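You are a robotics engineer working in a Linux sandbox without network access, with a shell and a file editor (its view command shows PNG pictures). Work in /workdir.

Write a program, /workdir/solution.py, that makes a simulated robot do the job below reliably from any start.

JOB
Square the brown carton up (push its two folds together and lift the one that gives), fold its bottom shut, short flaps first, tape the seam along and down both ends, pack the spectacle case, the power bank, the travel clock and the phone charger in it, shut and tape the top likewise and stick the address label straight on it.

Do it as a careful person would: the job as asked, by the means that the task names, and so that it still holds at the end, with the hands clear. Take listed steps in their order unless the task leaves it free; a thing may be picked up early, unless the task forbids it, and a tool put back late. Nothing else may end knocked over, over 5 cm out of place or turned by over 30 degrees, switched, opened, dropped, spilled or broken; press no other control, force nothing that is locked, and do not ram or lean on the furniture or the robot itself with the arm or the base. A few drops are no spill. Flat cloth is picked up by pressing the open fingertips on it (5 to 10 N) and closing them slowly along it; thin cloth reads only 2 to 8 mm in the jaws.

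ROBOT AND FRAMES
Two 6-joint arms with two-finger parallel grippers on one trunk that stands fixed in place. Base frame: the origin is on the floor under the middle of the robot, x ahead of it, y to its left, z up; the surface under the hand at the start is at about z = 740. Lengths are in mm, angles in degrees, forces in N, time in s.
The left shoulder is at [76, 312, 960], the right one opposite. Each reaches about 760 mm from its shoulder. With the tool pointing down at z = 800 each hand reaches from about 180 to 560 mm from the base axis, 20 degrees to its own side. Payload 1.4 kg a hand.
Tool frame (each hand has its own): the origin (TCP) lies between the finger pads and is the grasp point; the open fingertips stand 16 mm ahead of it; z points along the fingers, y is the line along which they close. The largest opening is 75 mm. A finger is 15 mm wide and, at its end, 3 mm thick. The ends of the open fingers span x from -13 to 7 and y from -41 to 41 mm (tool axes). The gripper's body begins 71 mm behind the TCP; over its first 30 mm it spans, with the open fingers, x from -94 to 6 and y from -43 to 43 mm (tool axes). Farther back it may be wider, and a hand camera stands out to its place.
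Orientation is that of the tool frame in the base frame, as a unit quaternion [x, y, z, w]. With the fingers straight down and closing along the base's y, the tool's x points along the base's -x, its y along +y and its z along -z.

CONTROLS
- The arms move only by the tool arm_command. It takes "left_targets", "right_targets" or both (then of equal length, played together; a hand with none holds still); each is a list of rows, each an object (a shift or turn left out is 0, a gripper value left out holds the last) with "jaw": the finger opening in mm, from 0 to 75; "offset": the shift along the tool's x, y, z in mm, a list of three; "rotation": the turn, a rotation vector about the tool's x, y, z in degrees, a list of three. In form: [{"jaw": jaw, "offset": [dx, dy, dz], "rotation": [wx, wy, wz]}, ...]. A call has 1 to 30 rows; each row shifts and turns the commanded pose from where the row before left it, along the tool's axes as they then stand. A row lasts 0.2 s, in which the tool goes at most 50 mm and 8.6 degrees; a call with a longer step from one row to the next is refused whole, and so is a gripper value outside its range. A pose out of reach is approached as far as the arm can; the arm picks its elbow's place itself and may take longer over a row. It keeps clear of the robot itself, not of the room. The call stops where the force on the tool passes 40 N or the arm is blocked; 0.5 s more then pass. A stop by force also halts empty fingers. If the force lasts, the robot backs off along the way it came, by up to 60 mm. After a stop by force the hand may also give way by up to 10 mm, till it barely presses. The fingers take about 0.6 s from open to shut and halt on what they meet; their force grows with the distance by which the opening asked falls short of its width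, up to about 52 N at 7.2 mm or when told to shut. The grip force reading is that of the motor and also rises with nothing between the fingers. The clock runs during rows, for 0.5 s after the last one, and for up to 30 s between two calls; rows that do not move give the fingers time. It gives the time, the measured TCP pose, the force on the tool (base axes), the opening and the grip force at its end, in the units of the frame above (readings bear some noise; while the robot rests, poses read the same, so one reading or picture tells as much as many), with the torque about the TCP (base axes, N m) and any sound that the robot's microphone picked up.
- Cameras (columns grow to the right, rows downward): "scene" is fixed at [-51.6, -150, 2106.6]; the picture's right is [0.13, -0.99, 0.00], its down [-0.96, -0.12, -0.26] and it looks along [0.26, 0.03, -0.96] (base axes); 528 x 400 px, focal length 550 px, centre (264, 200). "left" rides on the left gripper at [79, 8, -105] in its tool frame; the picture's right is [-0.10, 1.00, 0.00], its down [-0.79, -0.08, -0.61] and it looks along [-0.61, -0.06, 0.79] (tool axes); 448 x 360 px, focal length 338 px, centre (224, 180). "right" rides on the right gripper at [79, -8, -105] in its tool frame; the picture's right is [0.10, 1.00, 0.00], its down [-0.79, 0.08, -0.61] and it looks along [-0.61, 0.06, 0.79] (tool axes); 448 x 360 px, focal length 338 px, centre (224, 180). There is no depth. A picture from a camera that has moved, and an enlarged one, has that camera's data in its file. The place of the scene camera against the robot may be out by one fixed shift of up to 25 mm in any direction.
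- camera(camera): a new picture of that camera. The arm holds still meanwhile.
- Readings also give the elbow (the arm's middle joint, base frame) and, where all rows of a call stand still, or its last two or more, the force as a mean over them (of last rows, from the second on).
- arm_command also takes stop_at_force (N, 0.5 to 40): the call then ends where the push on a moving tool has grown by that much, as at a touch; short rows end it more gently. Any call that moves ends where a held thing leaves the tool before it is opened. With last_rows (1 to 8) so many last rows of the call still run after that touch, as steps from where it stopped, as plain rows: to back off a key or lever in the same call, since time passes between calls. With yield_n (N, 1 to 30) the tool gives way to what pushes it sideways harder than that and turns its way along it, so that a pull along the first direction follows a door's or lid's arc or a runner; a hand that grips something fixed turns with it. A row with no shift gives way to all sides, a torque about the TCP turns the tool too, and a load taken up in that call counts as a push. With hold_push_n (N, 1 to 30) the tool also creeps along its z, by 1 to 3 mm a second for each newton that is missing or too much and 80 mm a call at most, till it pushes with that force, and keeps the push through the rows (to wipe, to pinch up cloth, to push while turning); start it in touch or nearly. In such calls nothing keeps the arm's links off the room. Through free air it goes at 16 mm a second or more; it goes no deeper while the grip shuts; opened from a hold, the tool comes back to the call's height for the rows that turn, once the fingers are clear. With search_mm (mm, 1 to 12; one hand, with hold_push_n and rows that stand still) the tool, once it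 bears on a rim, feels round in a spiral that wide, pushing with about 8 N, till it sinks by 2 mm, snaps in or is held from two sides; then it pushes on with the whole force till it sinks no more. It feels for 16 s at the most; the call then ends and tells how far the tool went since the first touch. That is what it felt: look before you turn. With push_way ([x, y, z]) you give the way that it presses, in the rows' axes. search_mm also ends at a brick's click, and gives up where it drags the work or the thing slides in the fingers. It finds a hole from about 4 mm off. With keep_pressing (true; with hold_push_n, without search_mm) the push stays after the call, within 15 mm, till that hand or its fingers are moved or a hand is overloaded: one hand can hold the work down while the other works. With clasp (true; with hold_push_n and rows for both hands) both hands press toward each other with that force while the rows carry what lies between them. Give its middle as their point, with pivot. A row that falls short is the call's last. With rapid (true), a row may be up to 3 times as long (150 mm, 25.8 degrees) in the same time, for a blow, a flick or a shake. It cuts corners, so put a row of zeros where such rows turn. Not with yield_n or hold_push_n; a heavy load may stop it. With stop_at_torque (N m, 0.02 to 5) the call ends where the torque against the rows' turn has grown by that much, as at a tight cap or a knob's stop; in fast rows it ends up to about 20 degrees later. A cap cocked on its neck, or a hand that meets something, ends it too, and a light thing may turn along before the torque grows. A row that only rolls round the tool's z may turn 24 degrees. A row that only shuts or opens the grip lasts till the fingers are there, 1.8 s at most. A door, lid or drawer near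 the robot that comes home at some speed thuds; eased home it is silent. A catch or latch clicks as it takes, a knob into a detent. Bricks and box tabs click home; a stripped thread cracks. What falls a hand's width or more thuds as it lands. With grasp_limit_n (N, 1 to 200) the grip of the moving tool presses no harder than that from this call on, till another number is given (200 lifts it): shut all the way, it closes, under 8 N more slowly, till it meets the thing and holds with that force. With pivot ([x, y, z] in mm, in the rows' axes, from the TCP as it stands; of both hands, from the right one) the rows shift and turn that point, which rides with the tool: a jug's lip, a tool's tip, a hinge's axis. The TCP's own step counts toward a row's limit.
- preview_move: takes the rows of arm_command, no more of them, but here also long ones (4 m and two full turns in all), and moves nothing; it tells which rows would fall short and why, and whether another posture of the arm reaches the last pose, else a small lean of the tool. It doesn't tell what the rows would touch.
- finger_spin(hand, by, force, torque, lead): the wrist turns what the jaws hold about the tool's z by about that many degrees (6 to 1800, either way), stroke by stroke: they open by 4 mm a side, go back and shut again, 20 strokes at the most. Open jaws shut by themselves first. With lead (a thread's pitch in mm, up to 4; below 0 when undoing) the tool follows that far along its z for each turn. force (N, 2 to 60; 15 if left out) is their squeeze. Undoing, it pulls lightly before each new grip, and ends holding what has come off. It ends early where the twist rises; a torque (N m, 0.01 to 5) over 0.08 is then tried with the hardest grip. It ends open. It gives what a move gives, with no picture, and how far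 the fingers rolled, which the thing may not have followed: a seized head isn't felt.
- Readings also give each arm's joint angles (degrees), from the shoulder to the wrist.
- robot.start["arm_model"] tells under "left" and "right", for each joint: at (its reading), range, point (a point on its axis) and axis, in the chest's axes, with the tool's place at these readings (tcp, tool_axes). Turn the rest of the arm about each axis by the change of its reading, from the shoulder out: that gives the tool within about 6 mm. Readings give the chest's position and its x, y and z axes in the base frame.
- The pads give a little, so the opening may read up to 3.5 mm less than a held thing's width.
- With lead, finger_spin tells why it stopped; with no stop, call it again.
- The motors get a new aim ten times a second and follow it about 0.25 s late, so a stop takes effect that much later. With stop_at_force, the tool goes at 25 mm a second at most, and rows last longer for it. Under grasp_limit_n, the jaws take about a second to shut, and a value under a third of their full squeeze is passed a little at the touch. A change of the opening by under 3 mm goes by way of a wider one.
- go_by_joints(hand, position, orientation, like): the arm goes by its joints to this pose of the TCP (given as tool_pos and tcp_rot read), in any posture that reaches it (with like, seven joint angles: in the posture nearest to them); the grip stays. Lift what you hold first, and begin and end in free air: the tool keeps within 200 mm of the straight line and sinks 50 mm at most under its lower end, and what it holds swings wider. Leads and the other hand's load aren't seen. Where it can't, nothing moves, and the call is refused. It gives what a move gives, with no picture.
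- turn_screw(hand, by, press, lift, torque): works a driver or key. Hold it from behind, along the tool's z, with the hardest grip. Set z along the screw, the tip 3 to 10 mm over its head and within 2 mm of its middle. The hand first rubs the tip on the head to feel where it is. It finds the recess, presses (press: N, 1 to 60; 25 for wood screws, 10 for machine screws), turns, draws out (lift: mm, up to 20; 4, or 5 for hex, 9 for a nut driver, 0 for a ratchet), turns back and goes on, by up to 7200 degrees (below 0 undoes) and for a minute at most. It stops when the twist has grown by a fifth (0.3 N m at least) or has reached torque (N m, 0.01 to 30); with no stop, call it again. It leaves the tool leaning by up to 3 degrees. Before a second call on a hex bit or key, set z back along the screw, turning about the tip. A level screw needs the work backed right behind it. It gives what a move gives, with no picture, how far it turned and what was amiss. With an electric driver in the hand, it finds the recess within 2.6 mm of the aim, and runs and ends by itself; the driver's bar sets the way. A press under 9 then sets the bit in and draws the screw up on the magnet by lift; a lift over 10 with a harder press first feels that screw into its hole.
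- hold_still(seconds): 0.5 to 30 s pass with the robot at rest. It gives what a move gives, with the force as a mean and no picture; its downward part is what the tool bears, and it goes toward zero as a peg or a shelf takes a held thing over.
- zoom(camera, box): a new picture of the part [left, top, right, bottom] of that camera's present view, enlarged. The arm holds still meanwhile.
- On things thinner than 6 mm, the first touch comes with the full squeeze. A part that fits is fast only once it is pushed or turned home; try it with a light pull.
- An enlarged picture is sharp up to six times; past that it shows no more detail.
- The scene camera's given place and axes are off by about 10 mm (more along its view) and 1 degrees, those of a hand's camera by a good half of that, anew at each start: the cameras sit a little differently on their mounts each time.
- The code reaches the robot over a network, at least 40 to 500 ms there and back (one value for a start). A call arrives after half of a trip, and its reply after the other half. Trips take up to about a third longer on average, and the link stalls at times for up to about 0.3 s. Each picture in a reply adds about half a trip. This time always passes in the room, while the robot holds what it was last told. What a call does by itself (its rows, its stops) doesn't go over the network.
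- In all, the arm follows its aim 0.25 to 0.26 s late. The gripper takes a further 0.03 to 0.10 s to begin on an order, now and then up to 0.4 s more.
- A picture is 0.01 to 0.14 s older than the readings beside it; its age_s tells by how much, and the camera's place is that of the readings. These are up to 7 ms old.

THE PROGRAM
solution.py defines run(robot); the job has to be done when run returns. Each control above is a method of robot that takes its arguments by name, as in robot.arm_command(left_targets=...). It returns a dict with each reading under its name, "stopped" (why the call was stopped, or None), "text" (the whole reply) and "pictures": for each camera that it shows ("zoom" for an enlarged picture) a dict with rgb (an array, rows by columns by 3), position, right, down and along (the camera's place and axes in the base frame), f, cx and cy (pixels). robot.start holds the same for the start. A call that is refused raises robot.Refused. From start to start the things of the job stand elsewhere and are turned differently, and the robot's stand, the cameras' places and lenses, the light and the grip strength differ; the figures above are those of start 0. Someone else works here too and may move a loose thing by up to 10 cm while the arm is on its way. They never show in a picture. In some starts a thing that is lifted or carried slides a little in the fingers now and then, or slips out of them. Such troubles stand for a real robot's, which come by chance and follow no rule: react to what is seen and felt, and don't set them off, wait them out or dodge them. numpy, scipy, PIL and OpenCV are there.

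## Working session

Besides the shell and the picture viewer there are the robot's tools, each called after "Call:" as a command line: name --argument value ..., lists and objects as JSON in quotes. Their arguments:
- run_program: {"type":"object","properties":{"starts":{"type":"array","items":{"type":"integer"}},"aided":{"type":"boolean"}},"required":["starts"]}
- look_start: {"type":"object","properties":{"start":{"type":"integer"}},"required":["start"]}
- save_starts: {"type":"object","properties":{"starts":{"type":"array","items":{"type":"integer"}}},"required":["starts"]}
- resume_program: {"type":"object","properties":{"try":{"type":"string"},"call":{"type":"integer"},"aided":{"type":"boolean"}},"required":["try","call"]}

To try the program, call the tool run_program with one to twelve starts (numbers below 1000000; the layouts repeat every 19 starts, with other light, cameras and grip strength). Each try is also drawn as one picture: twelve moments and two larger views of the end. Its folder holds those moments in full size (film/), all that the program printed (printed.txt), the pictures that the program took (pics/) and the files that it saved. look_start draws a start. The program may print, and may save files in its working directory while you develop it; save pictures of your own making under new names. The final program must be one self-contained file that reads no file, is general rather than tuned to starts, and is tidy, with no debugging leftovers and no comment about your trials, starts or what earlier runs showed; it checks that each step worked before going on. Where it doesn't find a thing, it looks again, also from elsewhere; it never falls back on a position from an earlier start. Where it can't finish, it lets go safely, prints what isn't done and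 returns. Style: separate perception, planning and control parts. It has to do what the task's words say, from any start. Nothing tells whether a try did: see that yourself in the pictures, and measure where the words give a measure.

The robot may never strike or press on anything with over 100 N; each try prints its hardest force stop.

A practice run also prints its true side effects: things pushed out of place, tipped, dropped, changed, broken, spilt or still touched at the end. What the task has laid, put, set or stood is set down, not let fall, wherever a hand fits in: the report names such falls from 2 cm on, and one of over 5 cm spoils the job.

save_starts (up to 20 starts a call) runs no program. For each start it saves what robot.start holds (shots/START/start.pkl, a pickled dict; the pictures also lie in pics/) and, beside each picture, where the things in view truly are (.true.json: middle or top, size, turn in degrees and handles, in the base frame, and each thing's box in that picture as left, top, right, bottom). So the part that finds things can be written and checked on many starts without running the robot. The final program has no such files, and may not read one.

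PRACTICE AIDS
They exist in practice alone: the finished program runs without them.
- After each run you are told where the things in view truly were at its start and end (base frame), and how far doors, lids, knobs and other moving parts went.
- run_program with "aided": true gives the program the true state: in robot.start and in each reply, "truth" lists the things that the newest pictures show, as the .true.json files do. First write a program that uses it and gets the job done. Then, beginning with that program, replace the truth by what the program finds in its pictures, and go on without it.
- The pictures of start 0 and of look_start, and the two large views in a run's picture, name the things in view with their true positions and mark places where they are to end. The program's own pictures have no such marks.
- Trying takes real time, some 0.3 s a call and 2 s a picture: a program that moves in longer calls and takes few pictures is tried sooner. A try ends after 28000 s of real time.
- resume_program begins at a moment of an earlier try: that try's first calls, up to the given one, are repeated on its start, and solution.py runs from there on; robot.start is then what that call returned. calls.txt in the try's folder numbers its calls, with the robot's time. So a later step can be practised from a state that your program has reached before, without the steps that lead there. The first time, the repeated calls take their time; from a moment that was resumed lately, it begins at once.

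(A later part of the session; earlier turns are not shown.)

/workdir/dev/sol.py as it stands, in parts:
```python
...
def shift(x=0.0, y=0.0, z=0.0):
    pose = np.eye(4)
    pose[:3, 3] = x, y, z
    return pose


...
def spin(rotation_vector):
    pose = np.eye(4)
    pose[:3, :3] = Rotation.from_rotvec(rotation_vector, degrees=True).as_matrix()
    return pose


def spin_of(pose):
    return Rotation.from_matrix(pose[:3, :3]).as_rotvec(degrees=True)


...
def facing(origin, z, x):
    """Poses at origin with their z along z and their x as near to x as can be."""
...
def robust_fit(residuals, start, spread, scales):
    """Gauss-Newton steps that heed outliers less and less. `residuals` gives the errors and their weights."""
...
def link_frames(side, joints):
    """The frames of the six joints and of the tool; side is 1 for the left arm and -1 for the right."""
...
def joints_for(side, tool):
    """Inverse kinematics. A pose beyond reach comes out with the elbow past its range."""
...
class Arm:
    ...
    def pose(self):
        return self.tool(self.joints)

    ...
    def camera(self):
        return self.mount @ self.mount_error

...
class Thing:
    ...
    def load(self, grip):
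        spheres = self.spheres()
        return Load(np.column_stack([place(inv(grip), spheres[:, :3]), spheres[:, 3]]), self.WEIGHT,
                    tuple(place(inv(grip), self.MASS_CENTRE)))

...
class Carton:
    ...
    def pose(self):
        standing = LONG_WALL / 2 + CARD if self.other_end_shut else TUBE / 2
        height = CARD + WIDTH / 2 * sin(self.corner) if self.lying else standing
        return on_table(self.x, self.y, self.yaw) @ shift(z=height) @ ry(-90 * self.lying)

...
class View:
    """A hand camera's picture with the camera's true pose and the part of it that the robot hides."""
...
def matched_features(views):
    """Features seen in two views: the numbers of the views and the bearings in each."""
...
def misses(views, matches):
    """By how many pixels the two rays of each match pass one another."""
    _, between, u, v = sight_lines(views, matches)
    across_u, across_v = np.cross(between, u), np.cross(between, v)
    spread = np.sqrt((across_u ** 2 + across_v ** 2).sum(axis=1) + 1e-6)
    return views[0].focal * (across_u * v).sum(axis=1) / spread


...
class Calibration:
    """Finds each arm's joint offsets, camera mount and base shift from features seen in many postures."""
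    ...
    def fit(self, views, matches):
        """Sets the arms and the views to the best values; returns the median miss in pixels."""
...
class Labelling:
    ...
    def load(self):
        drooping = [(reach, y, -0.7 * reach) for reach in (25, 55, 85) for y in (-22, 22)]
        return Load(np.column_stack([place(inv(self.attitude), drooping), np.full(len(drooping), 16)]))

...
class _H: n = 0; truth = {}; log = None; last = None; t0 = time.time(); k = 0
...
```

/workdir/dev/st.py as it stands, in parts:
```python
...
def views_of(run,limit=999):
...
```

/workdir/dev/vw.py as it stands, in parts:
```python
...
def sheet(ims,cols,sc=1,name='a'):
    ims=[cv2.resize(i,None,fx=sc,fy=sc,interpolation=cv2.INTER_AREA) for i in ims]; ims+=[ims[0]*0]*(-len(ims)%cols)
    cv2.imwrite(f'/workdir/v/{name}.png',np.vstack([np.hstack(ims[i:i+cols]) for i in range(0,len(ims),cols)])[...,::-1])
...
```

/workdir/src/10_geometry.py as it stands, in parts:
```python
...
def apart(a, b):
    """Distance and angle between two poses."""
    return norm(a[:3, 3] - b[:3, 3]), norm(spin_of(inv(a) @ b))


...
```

```bash
cd /workdir; dev/py <<'EOF'
job,V=views_of('090_start4',66); sol._H.log=open('/dev/null','w'); np.set_printoptions(precision=1)
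M0=matched_features(V)
C=Calibration(job.hands); base=[v.joints_less_offsets.copy() for v in V]
r=np.random.default_rng(0).random(len(M0[0]))<.25
M=[x[r] for x in M0]
C.fit(V,M); P=[v.pose.copy() for v in V]
def res(x):
    for v,p,e in zip(V,P,x.reshape(-1,3)): v.pose=p@spin(e)
    return misses(V,M),0.4
x=robust_fit(res,np.zeros(3*len(V)),np.full(3*len(V),1.),(25,10,4,2,1,.7)); m=res(x)[0]; x=x.reshape(-1,3)
pickle.dump((M,base,[v.pose for v in V],x),open('/tmp/c4.pkl','wb'))
for k in np.argsort([b[1]+b[2]+b[3]-90 for b in base]):
    v=V[k]; a=v.arm
    if a.side>0 or ((M[0]==k)|(M[1]==k)).sum()<150: continue
    F=link_frames(a.side,base[k]); cam=F[-1]@v.mount; w=spin_of(v.pose@inv(cam))
    print(v.file[-14:-11],base[k].round(),'pitch %.0f'%(base[k][1:4].sum()-90),'J4fr',w@F[3][:3,:3],'corr',(P[k][:3,:3]@x[k])@F[3][:3,:3])
EOF
```

```text
041 [-37.  27. 149. -80.  13. 101.] pitch 6 J4fr [-0.6 -3.2  2.4] corr [-0.7 -0.3 -0.3]
029 [ 24. -24. 166. -43. 106.  92.] pitch 9 J4fr [ 0.  -3.   2.3] corr [ 0.2 -0.2 -0.3]
095 [ -4.  17. 167. -81.  60. 104.] pitch 14 J4fr [-0.2 -2.9  2.8] corr [-0.2  0.1  0.1]
024 [ 16.  18. 157. -71. 111. -90.] pitch 14 J4fr [3.8 3.2 2.2] corr [3.7 5.8 0.1]
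078 [  37.  -68.  162.   16.  128. -100.] pitch 21 J4fr [ 0.8 -2.7  2. ] corr [ 0.7 -0.1 -0.2]
131 [-28. -26. 167. -29.  55. -52.] pitch 22 J4fr [-0.3 -2.9  2.1] corr [-0.2 -0.3 -0.3]
009 [-17. -39. 160.  -3.  61. -18.] pitch 28 J4fr [-0.2 -2.8  2.2] corr [-0.1 -0.2 -0.3]
075 [ 47.  15. 165. -61. 157. -55.] pitch 30 J4fr [ 1.  -2.6  2.5] corr [ 0.7 -0.   0.1]
070 [ -4.  -8. 163. -33.  81. -65.] pitch 32 J4fr [ 0.1 -2.6  2.1] corr [ 0.1 -0.1 -0.2]
032 [  2. -53. 139.  39.  72.  93.] pitch 35 J4fr [ 0.1 -2.9  2.9] corr [-0.   0.1  0.1]
114 [ 28. -60. 162.  32. 112.  72.] pitch 44 J4fr [ 0.7 -2.8  2.9] corr [ 0.6 -0.1  0.1]
061 [ -6. -42. 132.  46.  76.  -9.] pitch 46 J4fr [ 0.1 -2.5  2.6] corr [-0.  -0.  -0.1]
134 [ 70. -36. 173.   2. 171. -91.] pitch 50 J4fr [ 0.2 -2.8  2.3] corr [-0.2 -0.2 -0. ]
064 [-32.  14. 136.  -9.  27.  19.] pitch 51 J4fr [-0.1 -3.3  2.5] corr [-0.2 -0.5 -0.3]
124 [-30. -59. 131.  70.  60. -65.] pitch 53 J4fr [-0.2 -3.4  2.1] corr [-0.2 -0.7 -0.4]
100 [-16.   3. 133.   8.  38. 113.] pitch 54 J4fr [ 0.2 -3.   2.9] corr [-0.2 -0.   0.1]
020 [ 75. -60. 135.  70. 161. -91.] pitch 55 J4fr [-5.2 -0.3  2.5] corr [-5.7  2.1 -0. ]
048 [ 78. -48. 115.  79. 141. 106.] pitch 56 J4fr [-2.7 -0.3  2.7] corr [-2.9  2.4 -0.2]
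110 [  8. -10. 126.  31.  83.   1.] pitch 57 J4fr [ 0.4 -2.7  2.6] corr [ 0.2 -0.2 -0.2]
006 [-48. -44. 122.  71.  36.  21.] pitch 59 J4fr [ 0.1 -3.2  2.6] corr [-0.1 -0.5 -0.3]
057 [-47. -51. 141.  63.  25.  74.] pitch 63 J4fr [ 1.3 -2.8  2.9] corr [ 1.   0.2 -0. ]
053 [-1.  7. 76. 77. 73. 82.] pitch 69 J4fr [ 0.1 -2.7  3. ] corr [-0.2  0.1 -0. ]
085 [ 26.  22.  60.  77. 117. -20.] pitch 69 J4fr [ 0.7 -2.6  2.7] corr [ 0.3 -0.2 -0.1]
121 [ 30.   6.  73.  81. 120. -73.] pitch 71 J4fr [ 0.8 -2.3  2.4] corr [ 0.4  0.2 -0.2]
103 [-57. -55. 148.  69.  15.  84.] pitch 71 J4fr [6.4 1.1 3.4] corr [5.8 4.2 0.5]
082 [-55.  -9. 145.  35.  30. -88.] pitch 81 J4fr [ 0.5 -3.3  2.2] corr [ 0.3 -0.5 -0.4]
013 [-62. -29. 144.  59.  34. -90.] pitch 84 J4fr [ 0.6 -3.4  2.3] corr [ 0.3 -0.6 -0.3]
107 [-34.  39.  93.  67.  20.  11.] pitch 109 J4fr [ 0.5 -3.4  3.2] corr [ 0.4 -0.6 -0.1]
```

```bash
cd /workdir; dev/py <<'EOF'
job,V=views_of('090_start4',66); sol._H.log=open('/dev/null','w'); np.set_printoptions(precision=2)
import json
for t in ('024_r','020_r','048_r','103_r','056_l','057_r','006_r','029_r','078_r'):
    v=[v for v in V if t in v.file][0]; j=json.load(open(v.file)); a=v.arm
    R=np.array([j['right'],j['down'],j['along']])
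    print(t,'mount change',*[np.round(x,2) for x in apart(v.mount,a.mount)],'orth',np.abs(R@R.T-np.eye(3)).max().round(4),R.ravel(),j['position'])
EOF
grep -E "^(1[4-9]|2[0-7]) " runs/090_start4/log.txt | cut -c1-100; sed -n 14,29p runs/090_start4/calls.txt | tr '\n' ';'; sed -n '/^def facing/,/^$/p' src/10_geometry.py
```

```text
024_r mount change 0.0 0.0 orth 0.0002 [-0.21 -0.16 -0.97 -0.55  0.84 -0.02  0.81  0.52 -0.26] [356.1, -357.4, 965.6]
020_r mount change 0.0 0.0 orth 0.0001 [-0.19 -0.85 -0.48 -0.74  0.45 -0.5   0.64  0.26 -0.72] [156.3, -316.4, 1238.4]
048_r mount change 0.0 0.0 orth 0.0001 [ 0.26  0.7   0.67 -0.12 -0.66  0.74  0.96 -0.27 -0.09] [64.3, -134.7, 1133.3]
103_r mount change 0.0 0.0 orth 0.0001 [ 0.51 -0.69  0.51 -0.47 -0.72 -0.51  0.72  0.02 -0.7 ] [147.2, -269.8, 1181.1]
056_l mount change 0.0 0.0 orth 0.0002 [-0.65 -0.29 -0.7   0.1   0.89 -0.45  0.75 -0.36 -0.55] [143.4, 260.9, 1126.4]
057_r mount change 0.0 0.0 orth 0.0001 [ 0.57 -0.38  0.73 -0.33 -0.92 -0.22  0.75 -0.12 -0.65] [151.0, -245.2, 1173.5]
006_r mount change 0.0 0.0 orth 0.0001 [ 0.3   0.51  0.81 -0.09 -0.83  0.55  0.95 -0.23 -0.2 ] [116.2, -256.4, 1131.7]
029_r mount change 0.0 0.0 orth 0.0001 [ 0.12  0.12  0.99 -0.49 -0.86  0.16  0.87 -0.5  -0.04] [270.6, -96.2, 1017.0]
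078_r mount change 0.0 0.0 orth 0.0001 [-0.26 -0.46 -0.85 -0.66  0.73 -0.19  0.71  0.51 -0.49] [204.1, -357.0, 1114.0]
15 arm l[307,132,936] w75 r[241,-282,1144] w75 bw:178 carton 370,-259,742 y-101 t0 
18 arm l[197,143,1088] w75 r[463,-288,931] w75 bw:178 carton 370,-259,742 y-101 t0? 
21 arm l[286,259,1077] w75 bw:178 carton 370,-259,742 y-101 t0 
22 arm r[385,-160,1011] w75 bw:178 carton 370,-259,742 y-101 t0 
25 arm l[559,198,988] w75 r[286,-197,1073] w75 bw:178 carton 370,-259,742 y-101 t0 
14 18.5 s camera;15 22.3 s arm_command;16 22.4 s camera;17 22.7 s camera;18 26.0 s arm_command;19 26.1 s camera;20 26.4 s camera;21 30.2 s arm_command;22 36.5 s arm_command;23 36.6 s camera;24 36.9 s camera;25 39.8 s arm_command;26 40.0 s camera;27 40.2 s camera;28 44.8 s arm_command;29 44.9 s camera;def facing(origin, z, x):
    """Poses at origin with their z along z and their x as near to x as can be."""
    z = unit(z)
    y = unit(np.cross(z, x))
    pose = np.zeros(z.shape[:-1] + (4, 4))
    pose[..., :3, :] = np.stack([np.cross(y, z), y, z, np.broadcast_to(origin, z.shape)], axis=-1)
    pose[..., 3, 3] = 1
    return pose
```

```bash
cd /workdir; cat > solution.py <<'EOF'
import numpy as np, cv2, pickle
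def run(robot):
    out=[]
    def shot(r,tag):
        p=robot.camera(camera='right')['pictures']['right']; out.append(p)
        print(tag,r['right_joint angles'],r['right_force'],r['right_moment'],np.round(p['along'],3),p.get('age_s'))
    shot(robot.start,'start'); shot(robot.hold_still(seconds=2),'hold')
    for rot in (8,8,8,8,-8):
        shot(robot.arm_command(right_targets=[{'rotation':[0,0,rot]},{}]),'roll')
    pickle.dump(out,open('p.pkl','wb'))
EOF
```

```text
(no output)
```

Call:
resume_program --try "090_start4" --call 18 --aided true

```text
start 4: the program ran to its end; ended at 36 s after 13 calls; force stops 0; side effects: none; picture: runs/091_start4/film.png
truly, at the start (base frame, mm): brown carton middle [370.0, -259.0, 742.0], turned -101.0 degrees; spectacle case middle [428.0, 152.0, 757.0], turned -109.0 degrees; brown carton inside top [326.0, -250.0, 818.0], turned -101.0 degrees; power bank middle [299.0, -6.0, 751.0], turned 149.0 degrees; travel clock middle [418.0, -35.0, 753.0], turned 119.0 degrees; phone charger middle [609.0, 191.0, 754.0], turned -96.0 degrees; address label middle [589.0, 67.0, 815.0], turned -86.0 degrees; brown carton left bottom flap middle [293.0, -208.0, 748.0], turned to 0.0 degrees (shut 90.0, open 0.0); brown carton left wall middle [376.0, -225.0, 748.0], turned to 2.0 degrees (shut 90.0, open 0.0); brown carton front bottom flap middle [282.0, -242.0, 742.0], turned to 0.0 degrees (shut 90.0, open 0.0); brown carton left top flap middle [460.0, -241.0, 748.0], turned to 0.0 degrees (shut 90.0, open 0.0); brown carton front top flap middle [457.0, -276.0, 742.0], turned to 0.0 degrees (shut 90.0, open 0.0); brown carton back bottom flap middle [253.0, -389.0, 751.0], turned to 0.0 degrees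 (shut 90.0, open 0.0); brown carton back wall middle [340.0, -406.0, 751.0], turned to 178.0 degrees (shut 90.0, open 0.0); carton leaflet middle [598.0, -236.0, 883.0], turned -87.0 degrees; brown carton back top flap middle [427.0, -423.0, 751.0], turned to 0.0 degrees (shut 90.0, open 0.0)
truly, at the end (base frame, mm): spectacle case middle [428.0, 152.0, 757.0], turned -109.0 degrees; brown carton inside top [326.0, -250.0, 818.0], turned -101.0 degrees; power bank middle [299.0, -6.0, 751.0], turned 149.0 degrees; travel clock middle [418.0, -35.0, 753.0], turned 119.0 degrees; phone charger middle [609.0, 191.0, 754.0], turned -96.0 degrees; address label middle [589.0, 67.0, 815.0], turned -86.0 degrees; carton leaflet middle [598.0, -236.0, 883.0], turned -87.0 degrees; brown carton left top flap middle [460.0, -241.0, 748.0], turned to 0.0 degrees (shut 90.0, open 0.0); brown carton left wall middle [376.0, -225.0, 748.0], turned to 2.0 degrees (shut 90.0, open 0.0); brown carton back top flap middle [427.0, -423.0, 751.0], turned to 0.0 degrees (shut 90.0, open 0.0); brown carton back wall middle [340.0, -406.0, 751.0], turned to 178.0 degrees (shut 90.0, open 0.0); brown carton left bottom flap middle [293.0, -208.0, 748.0], turned to 0.0 degrees (shut 90.0, open 0.0); brown carton front bottom flap middle [282.0, -242.0, 742.0], turned to 0.0 degrees (shut 90.0, open 0.0); red tape gun middle [456.0, -578.0, 769.0], turned -7.0 degrees; label feeder middle [615.0, 69.0, 777.0], turned -86.0 degrees
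truly, parts that move: brown carton left bottom flap turns from 90 (shut) to 0 (open) degrees: 0 at the start, 0 to 0 on the way, 0 at the end; brown carton left wall turns from 90 (shut) to 0 (open) degrees: 2 at the start, 2 to 2 on the way, 2 at the end; brown carton front bottom flap turns from 90 (shut) to 0 (open) degrees: 0 at the start, 0 to 0 on the way, 0 at the end; brown carton left top flap turns from 90 (shut) to 0 (open) degrees: 0 at the start, 0 to 0 on the way, 0 at the end; brown carton front top flap turns from 90 (shut) to 0 (open) degrees: 0 at the start, 0 to 0 on the way, 0 at the end; brown carton back bottom flap turns from 90 (shut) to 0 (open) degrees: 0 at the start, 0 to 0 on the way, 0 at the end; brown carton back wall turns from 90 (shut) to 0 (open) degrees: 178 at the start, 178 to 178 on the way, 178 at the end; brown carton back top flap turns from 90 (shut) to 0 (open) degrees: 0 at the start, 0 to 0 on the way, 0 at the end
start [16.3, 16.9, 0.0, 157.0, -71.8, 111.7, -89.9] [0.8, 1.5, 2.3] [-0.01, 0.13, -0.07] [ 0.811  0.524 -0.26 ] 0.032
hold [16.3, 16.9, 0.0, 157.0, -72.6, 111.6, -90.8] [-0.4, 0.8, 2.1] [0.01, 0.06, -0.07] [ 0.813  0.523 -0.256] 0.036
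roll [16.3, 16.0, 0.0, 157.0, -71.7, 111.5, -83.4] [0.8, 1.6, -2.8] [-0.01, -0.01, 0.0] [ 0.827  0.533 -0.179] 0.045
roll [15.9, 13.6, 0.0, 157.0, -69.2, 111.1, -75.6] [1.0, 1.5, -4.4] [-0.06, 0.02, -0.04] [ 0.841  0.532 -0.099] 0.031
roll [15.5, 11.6, 0.0, 156.7, -66.5, 110.9, -67.5] [-1.4, 0.6, -3.1] [-0.04, -0.02, 0.01] [ 0.857  0.515 -0.022] 0.027
roll [15.0, 9.9, 0.0, 156.6, -64.8, 110.2, -59.5] [0.3, 1.7, -5.2] [-0.04, -0.1, -0.07] [0.87  0.489 0.061] 0.047
roll [15.2, 10.8, 0.0, 156.6, -66.1, 110.4, -66.9] [-1.0, -2.0, 3.8] [0.01, 0.07, 0.06] [ 0.857  0.515 -0.007] 0.033
```

```bash
cd /workdir; dev/py <<'EOF'
import json
P=pickle.load(open('/workdir/runs/091_start4/p.pkl','rb')); np.set_printoptions(precision=2)
f='/workdir/runs/090_start4/pics/024_right.'; P=[dict(json.load(open(f+'json')),rgb=cv2.imread(f+'png')[...,::-1])]+P
s=cv2.SIFT_create(); K=[s.detectAndCompute(cv2.cvtColor(np.ascontiguousarray(np.array(p['rgb'],np.uint8)),cv2.COLOR_RGB2GRAY),None) for p in P]
m=[a for a,b in cv2.BFMatcher().knnMatch(K[0][1],K[1][1],k=2) if a.distance<.7*b.distance]
print('shift old->new',np.median([np.subtract(K[1][0][a.trainIdx].pt,K[0][0][a.queryIdx].pt) for a in m],0))
sheet([np.array(p['rgb'],np.uint8) for p in P[:6]],3,0.6)
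EOF
```

```text
shift old->new [-9.31  0.11]
```

View /workdir/v/a.png

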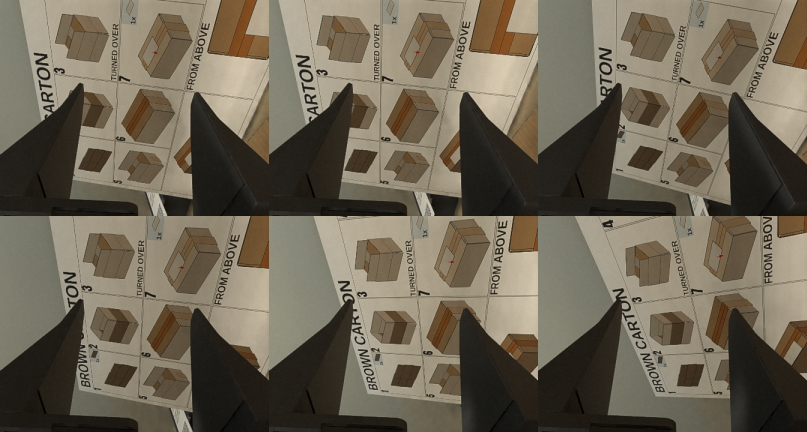

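```bash
cd /workdir; dev/py <<'EOF'
job,V=views_of('090_start4',66); sol._H.log=open('/dev/null','w'); np.set_printoptions(precision=2)
M,base,poses,x=pickle.load(open('/tmp/c4.pkl','rb')); Calibration(job.hands).fit(V,M)
for v,p in zip(V,poses): v.pose=p
V=[v for v,e in zip(V,x) if norm(e)<1][:24]; n=len(V); h=job.right
for p in pickle.load(open('/workdir/runs/091_start4/p.pkl','rb')):
    h.read=joints_for(h.side,facing(p['position'],p['along'],p['right'])@inv(h.mount)); V.append(View(p,h,job.left))
M=matched_features(V); k=(M[0]<n)&(M[1]>=n); M=[a[k] for a in M]; P=[v.pose.copy() for v in V[n:]]
def res(x):
    for v,p,e in zip(V[n:],P,x.reshape(-1,6)): v.pose=p@spin(e[:3])@shift(*e[3:])
    return misses(V,M),0.4
x=robust_fit(res,np.zeros(6*len(P)),np.tile([3,3,3,20,20,20.],len(P)),(25,10,4,2,1,.7)); print(np.median(np.abs(res(x)[0]))); print(x.reshape(-1,6))
EOF
ls runs/090_start4/pics | grep png | head -20 | tr '\n' ' '; sed -n 17,26p runs/091_start4/calls.txt | tr '\n' ';'
```

```text
0.23414487967052813
[[-0.4   1.9   6.25 19.53 -0.02  1.71]
 [-0.04  0.27  0.35 -2.29  1.15  0.  ]
 [ 0.21 -0.92 -0.23  4.07  2.04  1.57]
 [-0.15 -0.38  0.07  1.57  0.53  1.02]
 [-0.19 -0.26  0.18  1.12  0.18  0.97]
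 [-0.07 -0.4   0.1   1.84  0.79  1.2 ]
 [-0.03 -0.43  0.21  0.71 -1.01  0.3 ]]
000_left.png 000_right.png 000_scene.png 005_left.png 006_right.png 008_left.png 009_right.png 012_left.png 013_right.png 015_left.png 017_right.png 019_left.png 020_right.png 023_left.png 024_right.png 028_left.png 029_right.png 031_left.png 032_right.png 035_left.png 17 22.7 s camera;18 26.0 s arm_command;19 26.1 s camera;20 28.9 s hold_still;21 29.0 s camera;22 30.1 s arm_command;23 30.3 s camera;24 31.4 s arm_command;25 31.6 s camera;26 32.7 s arm_command;
```

```bash
cd /workdir; cat > solution.py <<'EOF'
import numpy as np, cv2, pickle
def run(robot):
    out=[]
    def shot():
        r=robot.camera(camera='right'); p=r['pictures']['right']; out.append(p)
        print(r.get('clock'),r.get('right_joint angles'),np.round(p['along'],3),p.get('age_s'))
    for k in range(9): shot()
    robot.hold_still(seconds=.5); shot()
    pickle.dump(out,open('p.pkl','wb'))
EOF
cat > dev/t_seq.py <<'EOF'
job,V=views_of('090_start4',66); sol._H.log=open('/dev/null','w'); np.set_printoptions(precision=2)
M,base,poses,x=pickle.load(open('/tmp/c4.pkl','rb')); Calibration(job.hands).fit(V,M)
for v,p in zip(V,poses): v.pose=p
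V=[v for v,e in zip(V,x) if norm(e)<1][:24]; n=len(V); h=job.right
for p in pickle.load(open(f'/workdir/runs/{sys.argv[1]}_start4/p.pkl','rb')):
    h.read=joints_for(h.side,facing(p['position'],p['along'],p['right'])@inv(h.mount)); V.append(View(p,h,job.left))
M=matched_features(V); k=(M[0]<n)&(M[1]>=n); M=[a[k] for a in M]; P=[v.pose.copy() for v in V[n:]]
def res(x):
    for v,p,e in zip(V[n:],P,x.reshape(-1,6)): v.pose=p@spin(e[:3])@shift(*e[3:])
    return misses(V,M),0.4
x=robust_fit(res,np.zeros(6*len(P)),np.tile([3,3,3,20,20,20.],len(P)),(25,10,4,2,1,.7)); print(np.median(np.abs(res(x)[0]))); print(x.reshape(-1,6))
EOF
```

```text
(no output)
```

Call:
resume_program --try "090_start4" --call 18

```text
start 4: the program ran to its end; ended at 29 s after 11 calls; force stops 0; side effects: none; picture: runs/092_start4/film.png
truly, at the start (base frame, mm): brown carton middle [370.0, -259.0, 742.0], turned -101.0 degrees; spectacle case middle [428.0, 152.0, 757.0], turned -109.0 degrees; brown carton inside top [326.0, -250.0, 818.0], turned -101.0 degrees; power bank middle [299.0, -6.0, 751.0], turned 149.0 degrees; travel clock middle [418.0, -35.0, 753.0], turned 119.0 degrees; phone charger middle [609.0, 191.0, 754.0], turned -96.0 degrees; address label middle [589.0, 67.0, 815.0], turned -86.0 degrees; brown carton left bottom flap middle [293.0, -208.0, 748.0], turned to 0.0 degrees (shut 90.0, open 0.0); brown carton left wall middle [376.0, -225.0, 748.0], turned to 2.0 degrees (shut 90.0, open 0.0); brown carton front bottom flap middle [282.0, -242.0, 742.0], turned to 0.0 degrees (shut 90.0, open 0.0); brown carton left top flap middle [460.0, -241.0, 748.0], turned to 0.0 degrees (shut 90.0, open 0.0); brown carton front top flap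 middle [457.0, -276.0, 742.0], turned to 0.0 degrees (shut 90.0, open 0.0); brown carton back bottom flap middle [253.0, -389.0, 751.0], turned to 0.0 degrees (shut 90.0, open 0.0); brown carton back wall middle [340.0, -406.0, 751.0], turned to 178.0 degrees (shut 90.0, open 0.0); carton leaflet middle [598.0, -236.0, 883.0], turned -87.0 degrees; brown carton back top flap middle [427.0, -423.0, 751.0], turned to 0.0 degrees (shut 90.0, open 0.0)
truly, at the end (base frame, mm): spectacle case middle [428.0, 152.0, 757.0], turned -109.0 degrees; brown carton inside top [326.0, -250.0, 818.0], turned -101.0 degrees; power bank middle [299.0, -6.0, 751.0], turned 149.0 degrees; travel clock middle [418.0, -35.0, 753.0], turned 119.0 degrees; phone charger middle [609.0, 191.0, 754.0], turned -96.0 degrees; address label middle [589.0, 67.0, 815.0], turned -86.0 degrees; carton leaflet middle [598.0, -236.0, 883.0], turned -87.0 degrees; brown carton left top flap middle [460.0, -241.0, 748.0], turned to 0.0 degrees (shut 90.0, open 0.0); brown carton front top flap middle [457.0, -276.0, 742.0], turned to 0.0 degrees (shut 90.0, open 0.0); brown carton left wall middle [376.0, -225.0, 748.0], turned to 2.0 degrees (shut 90.0, open 0.0); brown carton back top flap middle [427.0, -423.0, 751.0], turned to 0.0 degrees (shut 90.0, open 0.0); brown carton back wall middle [340.0, -406.0, 751.0], turned to 178.0 degrees (shut 90.0, open 0.0); brown carton left bottom flap middle [293.0, -208.0, 748.0], turned to 0.0 degrees (shut 90.0, open 0.0); brown carton front bottom flap middle [282.0, -242.0, 742.0], turned to 0.0 degrees (shut 90.0, open 0.0); brown carton back bottom flap middle [253.0, -389.0, 751.0], turned to 0.0 degrees (shut 90.0, open 0.0); red tape gun middle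 [456.0, -578.0, 769.0], turned -7.0 degrees
truly, parts that move: brown carton left bottom flap turns from 90 (shut) to 0 (open) degrees: 0 at the start, 0 to 0 on the way, 0 at the end; brown carton left wall turns from 90 (shut) to 0 (open) degrees: 2 at the start, 2 to 2 on the way, 2 at the end; brown carton front bottom flap turns from 90 (shut) to 0 (open) degrees: 0 at the start, 0 to 0 on the way, 0 at the end; brown carton left top flap turns from 90 (shut) to 0 (open) degrees: 0 at the start, 0 to 0 on the way, 0 at the end; brown carton front top flap turns from 90 (shut) to 0 (open) degrees: 0 at the start, 0 to 0 on the way, 0 at the end; brown carton back bottom flap turns from 90 (shut) to 0 (open) degrees: 0 at the start, 0 to 0 on the way, 0 at the end; brown carton back wall turns from 90 (shut) to 0 (open) degrees: 178 at the start, 178 to 178 on the way, 178 at the end; brown carton back top flap turns from 90 (shut) to 0 (open) degrees: 0 at the start, 0 to 0 on the way, 0 at the end
None None [ 0.811  0.524 -0.26 ] 0.032
None None [ 0.811  0.524 -0.26 ] 0.04
None None [ 0.811  0.524 -0.26 ] 0.027
None None [ 0.811  0.524 -0.26 ] 0.025
None None [ 0.811  0.524 -0.261] 0.046
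None None [ 0.812  0.524 -0.256] 0.024
None None [ 0.813  0.524 -0.256] 0.022
None None [ 0.813  0.524 -0.256] 0.043
None None [ 0.813  0.524 -0.256] 0.03
None None [ 0.813  0.524 -0.256] 0.04
```

```bash
cd /workdir; dev/py 092 < dev/t_seq.py
```

```text
0.27416109522318133
[[-0.22  2.23  6.33 17.8   0.94  1.59]
 [-0.27  0.75  4.5  18.03  0.62  2.16]
 [ 0.13  0.49  3.07 12.    2.53  1.85]
 [ 0.22  0.83  1.89  2.81  2.76  0.99]
 [ 0.21 -0.58  0.29  3.73  2.11  1.26]
 [ 0.53  0.67  0.56 -4.44  3.71  0.53]
 [-0.12  1.27  0.77 -7.7   0.56 -0.09]
 [-0.02  0.91  0.68 -5.76  1.07  0.15]
 [ 0.03  0.95  0.66 -5.97  1.32  0.16]
 [ 0.11  0.26  0.42 -2.5   1.67  0.3 ]]
```

```bash
cd /workdir && wc -l src/*.py dev/harness.py && cat build.sh && cat src/10_geometry.py src/20_robot.py
```

```text
   165 src/10_geometry.py
   188 src/20_robot.py
   157 src/30_things.py
   174 src/40_views.py
   210 src/45_finding.py
   174 src/50_planning.py
   306 src/55_movements.py
   191 src/60_control.py
   212 src/65_handling.py
   425 src/70_job.py
   114 dev/harness.py
  2316 total
#!/bin/bash
# build.sh "dict(stop=3)"  -> development build;  build.sh final -> the finished file
cd /workdir
if [ "$1" = final ]; then cat src/*.py | grep -v -E '^\s*(dbg|keep)\(' > solution.py
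else (echo "import os; os.environ['OMP_NUM_THREADS']=os.environ['OPENBLAS_NUM_THREADS']='1'"; cat src/*.py; sed "s|__CFG__|${1:-dict()}|" dev/harness.py; cat dev/patch.py 2>/dev/null) > solution.py; cp solution.py dev/sol.py; fi
python3 -c "import ast;ast.parse(open('solution.py').read())"
"""Squares up a flat carton, shuts and tapes its bottom, packs it, shuts and tapes its top and labels it.

The parts, in order: geometry, models of the robot and the things, perception, planning, control, the job.
Lengths are in mm, angles in degrees, forces in N. A pose is a 4 x 4 matrix in the base frame.
"""
import re
from dataclasses import dataclass, field, replace
from itertools import combinations, product

import cv2
import numpy as np
from numpy.linalg import inv, norm
from scipy.optimize import minimize
from scipy.sparse.csgraph import dijkstra
from scipy.spatial.distance import cdist
from scipy.spatial.transform import Rotation


class Setback(Exception):
    """A step did not work out."""


# ======================================================================================================
# GEOMETRY
# ======================================================================================================

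def vec(*values):
    return np.array(values, float)


def unit(v):
    return np.asarray(v, float) / np.maximum(norm(v, axis=-1, keepdims=True), 1e-9)


def shift(x=0.0, y=0.0, z=0.0):
    pose = np.eye(4)
    pose[:3, 3] = x, y, z
    return pose


def turn(axis, degrees):
    """Rotation about a coordinate axis; an array of angles gives an array of poses."""
    angle = np.radians(degrees)
    i, j = (axis + 1) % 3, (axis + 2) % 3
    pose = np.zeros(np.shape(angle) + (4, 4))
    pose[..., axis, axis] = pose[..., 3, 3] = 1
    pose[..., i, i] = pose[..., j, j] = np.cos(angle)
    pose[..., j, i] = np.sin(angle)
    pose[..., i, j] = -np.sin(angle)
    return pose


def rx(degrees):
    return turn(0, degrees)


def ry(degrees):
    return turn(1, degrees)


def rz(degrees):
    return turn(2, degrees)


def sin(degrees):
    return np.sin(np.radians(degrees))


def cos(degrees):
    return np.cos(np.radians(degrees))


def atan2(y, x):
    return np.degrees(np.arctan2(y, x))


def wrap(degrees, period=360):
    return (degrees + period / 2) % period - period / 2


def spin(rotation_vector):
    pose = np.eye(4)
    pose[:3, :3] = Rotation.from_rotvec(rotation_vector, degrees=True).as_matrix()
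    return pose


def spin_of(pose):
    return Rotation.from_matrix(pose[:3, :3]).as_rotvec(degrees=True)


def heading(pose):
    return atan2(pose[1, 0], pose[0, 0])


def place(pose, points):
    """Points given in a pose's frame, in the base frame."""
    return np.asarray(points, float) @ pose[:3, :3].T + pose[:3, 3]


def along(pose, x=0.0, y=0.0, z=0.0):
    """A vector given in a pose's axes, in the base axes."""
    return pose[:3, :3] @ vec(x, y, z)


def apart(a, b):
    """Distance and angle between two poses."""
    return norm(a[:3, 3] - b[:3, 3]), norm(spin_of(inv(a) @ b))


def blend(a, b, share, pivot=(0, 0, 0)):
    """The pose part of the way from a to b, with the pivot going straight."""
    pose = a @ spin(share * spin_of(inv(a) @ b))
    pose[:3, 3] += (1 - share) * place(a, pivot) + share * place(b, pivot) - place(pose, pivot)
    return pose


def facing(origin, z, x):
    """Poses at origin with their z along z and their x as near to x as can be."""
    z = unit(z)
    y = unit(np.cross(z, x))
    pose = np.zeros(z.shape[:-1] + (4, 4))
    pose[..., :3, :] = np.stack([np.cross(y, z), y, z, np.broadcast_to(origin, z.shape)], axis=-1)
    pose[..., 3, 3] = 1
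    return pose


def descend(cost, start, spread, trials, rng, enough=-np.inf):
    """Searches for a low cost by random steps that grow smaller; returns the values and their cost."""
    best, least = start, cost(start)
    for step in np.geomspace(1, 0.06, trials):
        if least < enough:
            break
        trial = best + step * spread * rng.normal(size=len(start))
        best, least = min((best, least), (trial, cost(trial)), key=lambda pair: pair[1])
    return best, least


def robust_fit(residuals, start, spread, scales):
    """Gauss-Newton steps that heed outliers less and less. `residuals` gives the errors and their weights."""
    values = start
    for scale in scales:
        errors, weights = residuals(values)
        slopes = np.column_stack([residuals(values + step)[0] - errors for step in 1e-3 * np.eye(len(start))]) / 1e-3
        weights = weights / (1 + (errors / scale) ** 2 / 2) ** 2 / max(scale / 2, 1) ** 2
        values = values - np.linalg.solve(slopes.T * weights @ slopes + np.diag(spread ** -2),
                                          slopes.T @ (weights * errors) + (values - start) / spread ** 2)
    return values


CUBE = np.array(list(product((-1, 1), repeat=3)), float)


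@dataclass
class Box:
    pose: np.ndarray
    half: np.ndarray

    def corners(self):
        return place(self.pose, CUBE * self.half)

    def distance(self, points):
        beyond = np.abs((points - self.pose[:3, 3]) @ self.pose[:3, :3]) - self.half
        return norm(np.maximum(beyond, 0), axis=-1) + np.minimum(beyond.max(axis=-1), 0)


# ======================================================================================================
# MODEL OF THE ROBOT
# ======================================================================================================

TABLE = 740.0
DOWN = ry(180)                          # tool straight down, closing along the base's y
TIP = vec(2, 0, 16)                     # the end of the shut fingers, in the tool frame
OPEN = 75.0
FLANGE = ry(90) @ shift(44, 0, 166.3)   # from the last joint to the tool
UPPER_ARM, FOREARM, FOREARM_RISE, WRIST_LINK = 264.0, 245.0, 60.0, 74.0
JOINT_RANGE = np.array([[-148, -88, 24, -88, 2, -118], [173, 118, 175, 88, 178, 118]], float)
STIFFNESS = np.radians([80, 80, 80, 10, 10, 10])        # N m for each degree that a joint lags its command
FRICTION = vec(0.3, 0.83, 0.48, 0.35, 0.42, 0.42)       # degrees of lag before a joint moves
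FLEX = vec(0.06, 0.06, 0.06, 0.33, 0.2, 0.2)            # degrees for each N m, unseen by the motors
PLAY = vec(0.15, 0.25, 0.12, 0.1, 0.13, 0)              # degrees, taken up on the side of the load
LINK_WEIGHTS = ((1, (0, 0, 132), 12.2), (2, (122, 0, 30), 8.3), (3, (37, 0, 0), 4.5),
                (4, (0, 0, 0), 3.4), (5, (85, 0, 0), 7.4))
DECK = Box(shift(-40, 0, 819), vec(200, 455, 36))
ROBOT_BODY = [DECK, Box(shift(0, 0, 1130), vec(48, 48, 280)), Box(shift(10, 0, 1450), vec(100, 150, 110)),
              *[Box(shift(60, y, 905), vec(55, 55, 55)) for y in (300, -300)]]


def link_frames(side, joints):
    """The frames of the six joints and of the tool; side is 1 for the left arm and -1 for the right."""
    q = np.moveaxis(np.asarray(joints, float), -1, 0)
    frames = [shift(60, 300 * side, 960) @ rz(-side * q[0])]
    for step in (shift(20) @ ry(q[1]), shift(z=UPPER_ARM) @ ry(q[2] - 90),
                 shift(FOREARM, 0, FOREARM_RISE) @ ry(q[3]), shift(WRIST_LINK) @ rz(side * (q[4] - 90)),
                 rx(-side * q[5]), FLANGE):
        frames.append(frames[-1] @ step)
    return frames


def joints_for(side, tool):
    """Inverse kinematics. A pose beyond reach comes out with the elbow past its range."""
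    hand = shift(-60, -300 * side, -960) @ tool @ inv(FLANGE)
    azimuth = atan2(hand[..., 1, 3], hand[..., 0, 3])
    hand = rz(-azimuth) @ hand
    swing = np.degrees(np.arcsin(np.clip(hand[..., 1, 0], -1, 1)))
    pitch = wrap(atan2(-hand[..., 2, 0], hand[..., 0, 0]) - 60) + 60
    rolled = rz(-swing) @ ry(-pitch) @ hand
    out = hand[..., 0, 3] - 20 - WRIST_LINK * cos(pitch)
    up = hand[..., 2, 3] + WRIST_LINK * sin(pitch)
    lower = np.hypot(FOREARM, FOREARM_RISE)
    stretch = (out ** 2 + up ** 2 - UPPER_ARM ** 2 - lower ** 2) / (2 * UPPER_ARM * lower)
    bend = np.degrees(np.arccos(np.clip(stretch, -1, 1))) - 60 * np.maximum(stretch - 1, 0)
    shoulder = atan2(out, up) - atan2(lower * sin(bend), UPPER_ARM + lower * cos(bend))
    elbow = bend + atan2(FOREARM_RISE, FOREARM)
    return np.stack([-side * azimuth, shoulder, elbow, pitch - shoulder - elbow + 90, 90 + side * swing,
                     -side * atan2(rolled[..., 2, 1], rolled[..., 1, 1])], axis=-1)


def levers(side, frames, point):
    """The torque on each joint for a unit force at a point along each base axis (6 x 3, in m)."""
    axes = [sign * frame[..., :3, column] for frame, column, sign
            in zip(frames, (2, 1, 1, 1, 2, 0), (-side, 1, 1, 1, side, -side))]
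    arms = [point - frame[..., :3, 3] for frame in frames[:6]]
    return np.cross(np.stack(axes, axis=-2), np.stack(arms, axis=-2)) / 1000


def gravity_torques(side, joints):
    frames = link_frames(side, joints)
    return sum(-weight * levers(side, frames, frames[link][..., :3, :] @ vec(*centre, 1))[..., 2]
               * (np.arange(6) <= link) for link, centre, weight in LINK_WEIGHTS)


def sag(side, joints, effort=0.0):
    """How far the links lie from the motors' readings, under their weight and the motors' further effort."""
    torques = gravity_torques(side, joints) - effort
    return FLEX * torques + PLAY * np.tanh(torques / 0.05)


def hand_spheres(side, jaw):
    """Spheres (x, y, z, radius) in the tool frame that fill the hand, from the fingertips back."""
    fingers = [(x, sign * (jaw / 2 + out), z, radius) for x, z, out, radius
               in ((2, 11, 1, 5), (-3, -2, 1, 9), (-6, -18, 2, 13), (-25, -28, 3, 13), (-8, -48, 7, 17),
                   (-42, -49, 6, 18), (-82, -52, 9, 17)) for sign in (-1, 1)]
    body = [(x, y, -69, 17) for x in (-78, -44, -10) for y in (-27, 0, 27)]
    wrist = [(-44, 0, -100, 31), (-44, 0, -130, 31), (-44, 0, -166, 38)]
    camera = [(0, 0, -115, 15), (35, 0, -115, 15), (79, 8 * side, -112, 26)]
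    return np.array(fingers + body + wrist + camera, float)


UPPER_ARM_SPHERES = np.array([(0, 0, z, 40) for z in np.linspace(UPPER_ARM, 0, 7)])
FOREARM_SPHERES = np.array([(x, -11, FOREARM_RISE + 9, radius) for x, radius
                            in zip(np.linspace(24, FOREARM, 7), (57, 48, 40, 35, 35, 40, 48))])
WRIST_SPHERES = np.array([(40, 0, 55, 33), (WRIST_LINK, 0, 62, 39)], float)


@dataclass
class Load:
    """What a hand carries, in the tool frame."""
    spheres: np.ndarray = field(default_factory=lambda: np.zeros((0, 4)))
    weight: float = 0.0
    centre: tuple = (0, 0, 0)


@dataclass
class Aim:
    """Where a tool is to be, with which opening, and the force that its point `at` is to exert."""
    pose: np.ndarray
    jaw: float = None
    force: tuple = (0, 0, 0)
    at: tuple = tuple(TIP)

    def moved(self, by):
        return replace(self, pose=shift(*by) @ self.pose)

    def pressing(self, force):
        return replace(self, force=force)

    def towards(self, other, share):
        force = (1 - share) * vec(*self.force) + share * vec(*other.force)
        return replace(other, pose=blend(self.pose, other.pose, share, other.at), force=force)


class Arm:
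    """One arm: its calibration and its present state. Joint angles are the true ones unless called `read`."""

    def __init__(self, name, side):
        self.name, self.side = name, side
        self.offsets = np.zeros(6)      # true joint angles less their readings
        self.base = np.eye(4)           # true place of the arm against its drawing
        self.mount = np.eye(4)          # the hand camera in the tool frame, as the robot gives it
        self.mount_error = np.eye(4)    # the true camera against that
        self.table_tint = np.zeros(3)   # the colour in which that camera sees the table
        self.load = Load()
        self.read = np.zeros(6)
        self.command = np.zeros(6)      # the joint angles last asked of the motors
        self.effort = np.zeros(6)       # torques asked for beyond the arm's own weight
        self.width = OPEN

    @property
    def joints(self):
        return self.read + self.offsets + sag(self.side, self.read, self.effort)

    @property
    def pose(self):
        return self.tool(self.joints)

    @property
    def camera(self):
        return self.mount @ self.mount_error

    def mount_in(self, picture):
        """The camera's mount by a picture's data, which also makes up for the rounding of the joint readings."""
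        return inv(link_frames(self.side, self.read)[-1]) @ facing(picture['position'], picture['along'], picture['right'])

    @property
    def tip(self):
        return place(self.pose, TIP)

    def tool(self, joints):
        return self.base @ link_frames(self.side, joints)[-1]

    def solve(self, pose):
        return joints_for(self.side, inv(self.base) @ pose)

    def margin(self, joints):
        """Degrees left to the nearest joint limit."""
        read = joints - self.offsets
        return np.minimum(read - JOINT_RANGE[0], JOINT_RANGE[1] - read).min(axis=-1)

    def levers(self, joints, point):
        frames = link_frames(self.side, joints)
        return levers(self.side, frames, (frames[-1] @ vec(*point, 1))[..., :3])

    def effort_for(self, joints, force, at):
        """The torques that bear the load and exert a force at a point of the tool."""
        pushing = np.einsum('...ij,...j->...i', self.levers(joints, at), np.asarray(force, float))
        return pushing + self.levers(joints, self.load.centre)[..., 2] * self.load.weight

    def commands_for(self, joints, effort):
        """What to ask of the soft joints for them to stand at these angles and exert these torques."""
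        return joints - self.offsets - sag(self.side, joints, effort) + effort / STIFFNESS

    def spheres(self, joints, jaw=None, as_read=False):
        """Centres and radii of the spheres that fill the hand, its load, the wrist, forearm and upper arm."""
        frames = link_frames(self.side, joints)
        hand = np.vstack([hand_spheres(self.side, self.width if jaw is None else jaw), self.load.spheres])
        parts = ((frames[6], hand), (frames[3], WRIST_SPHERES), (frames[2], FOREARM_SPHERES),
                 (frames[1], UPPER_ARM_SPHERES))
        centres = [own[:, :3] @ np.swapaxes(frame[..., :3, :3], -1, -2) + frame[..., None, :3, 3]
                   for frame, own in parts]
        return (np.concatenate(centres, axis=-2) + (0 if as_read else self.base[:3, 3]),
                np.concatenate([own[:, 3] for _, own in parts]))
```

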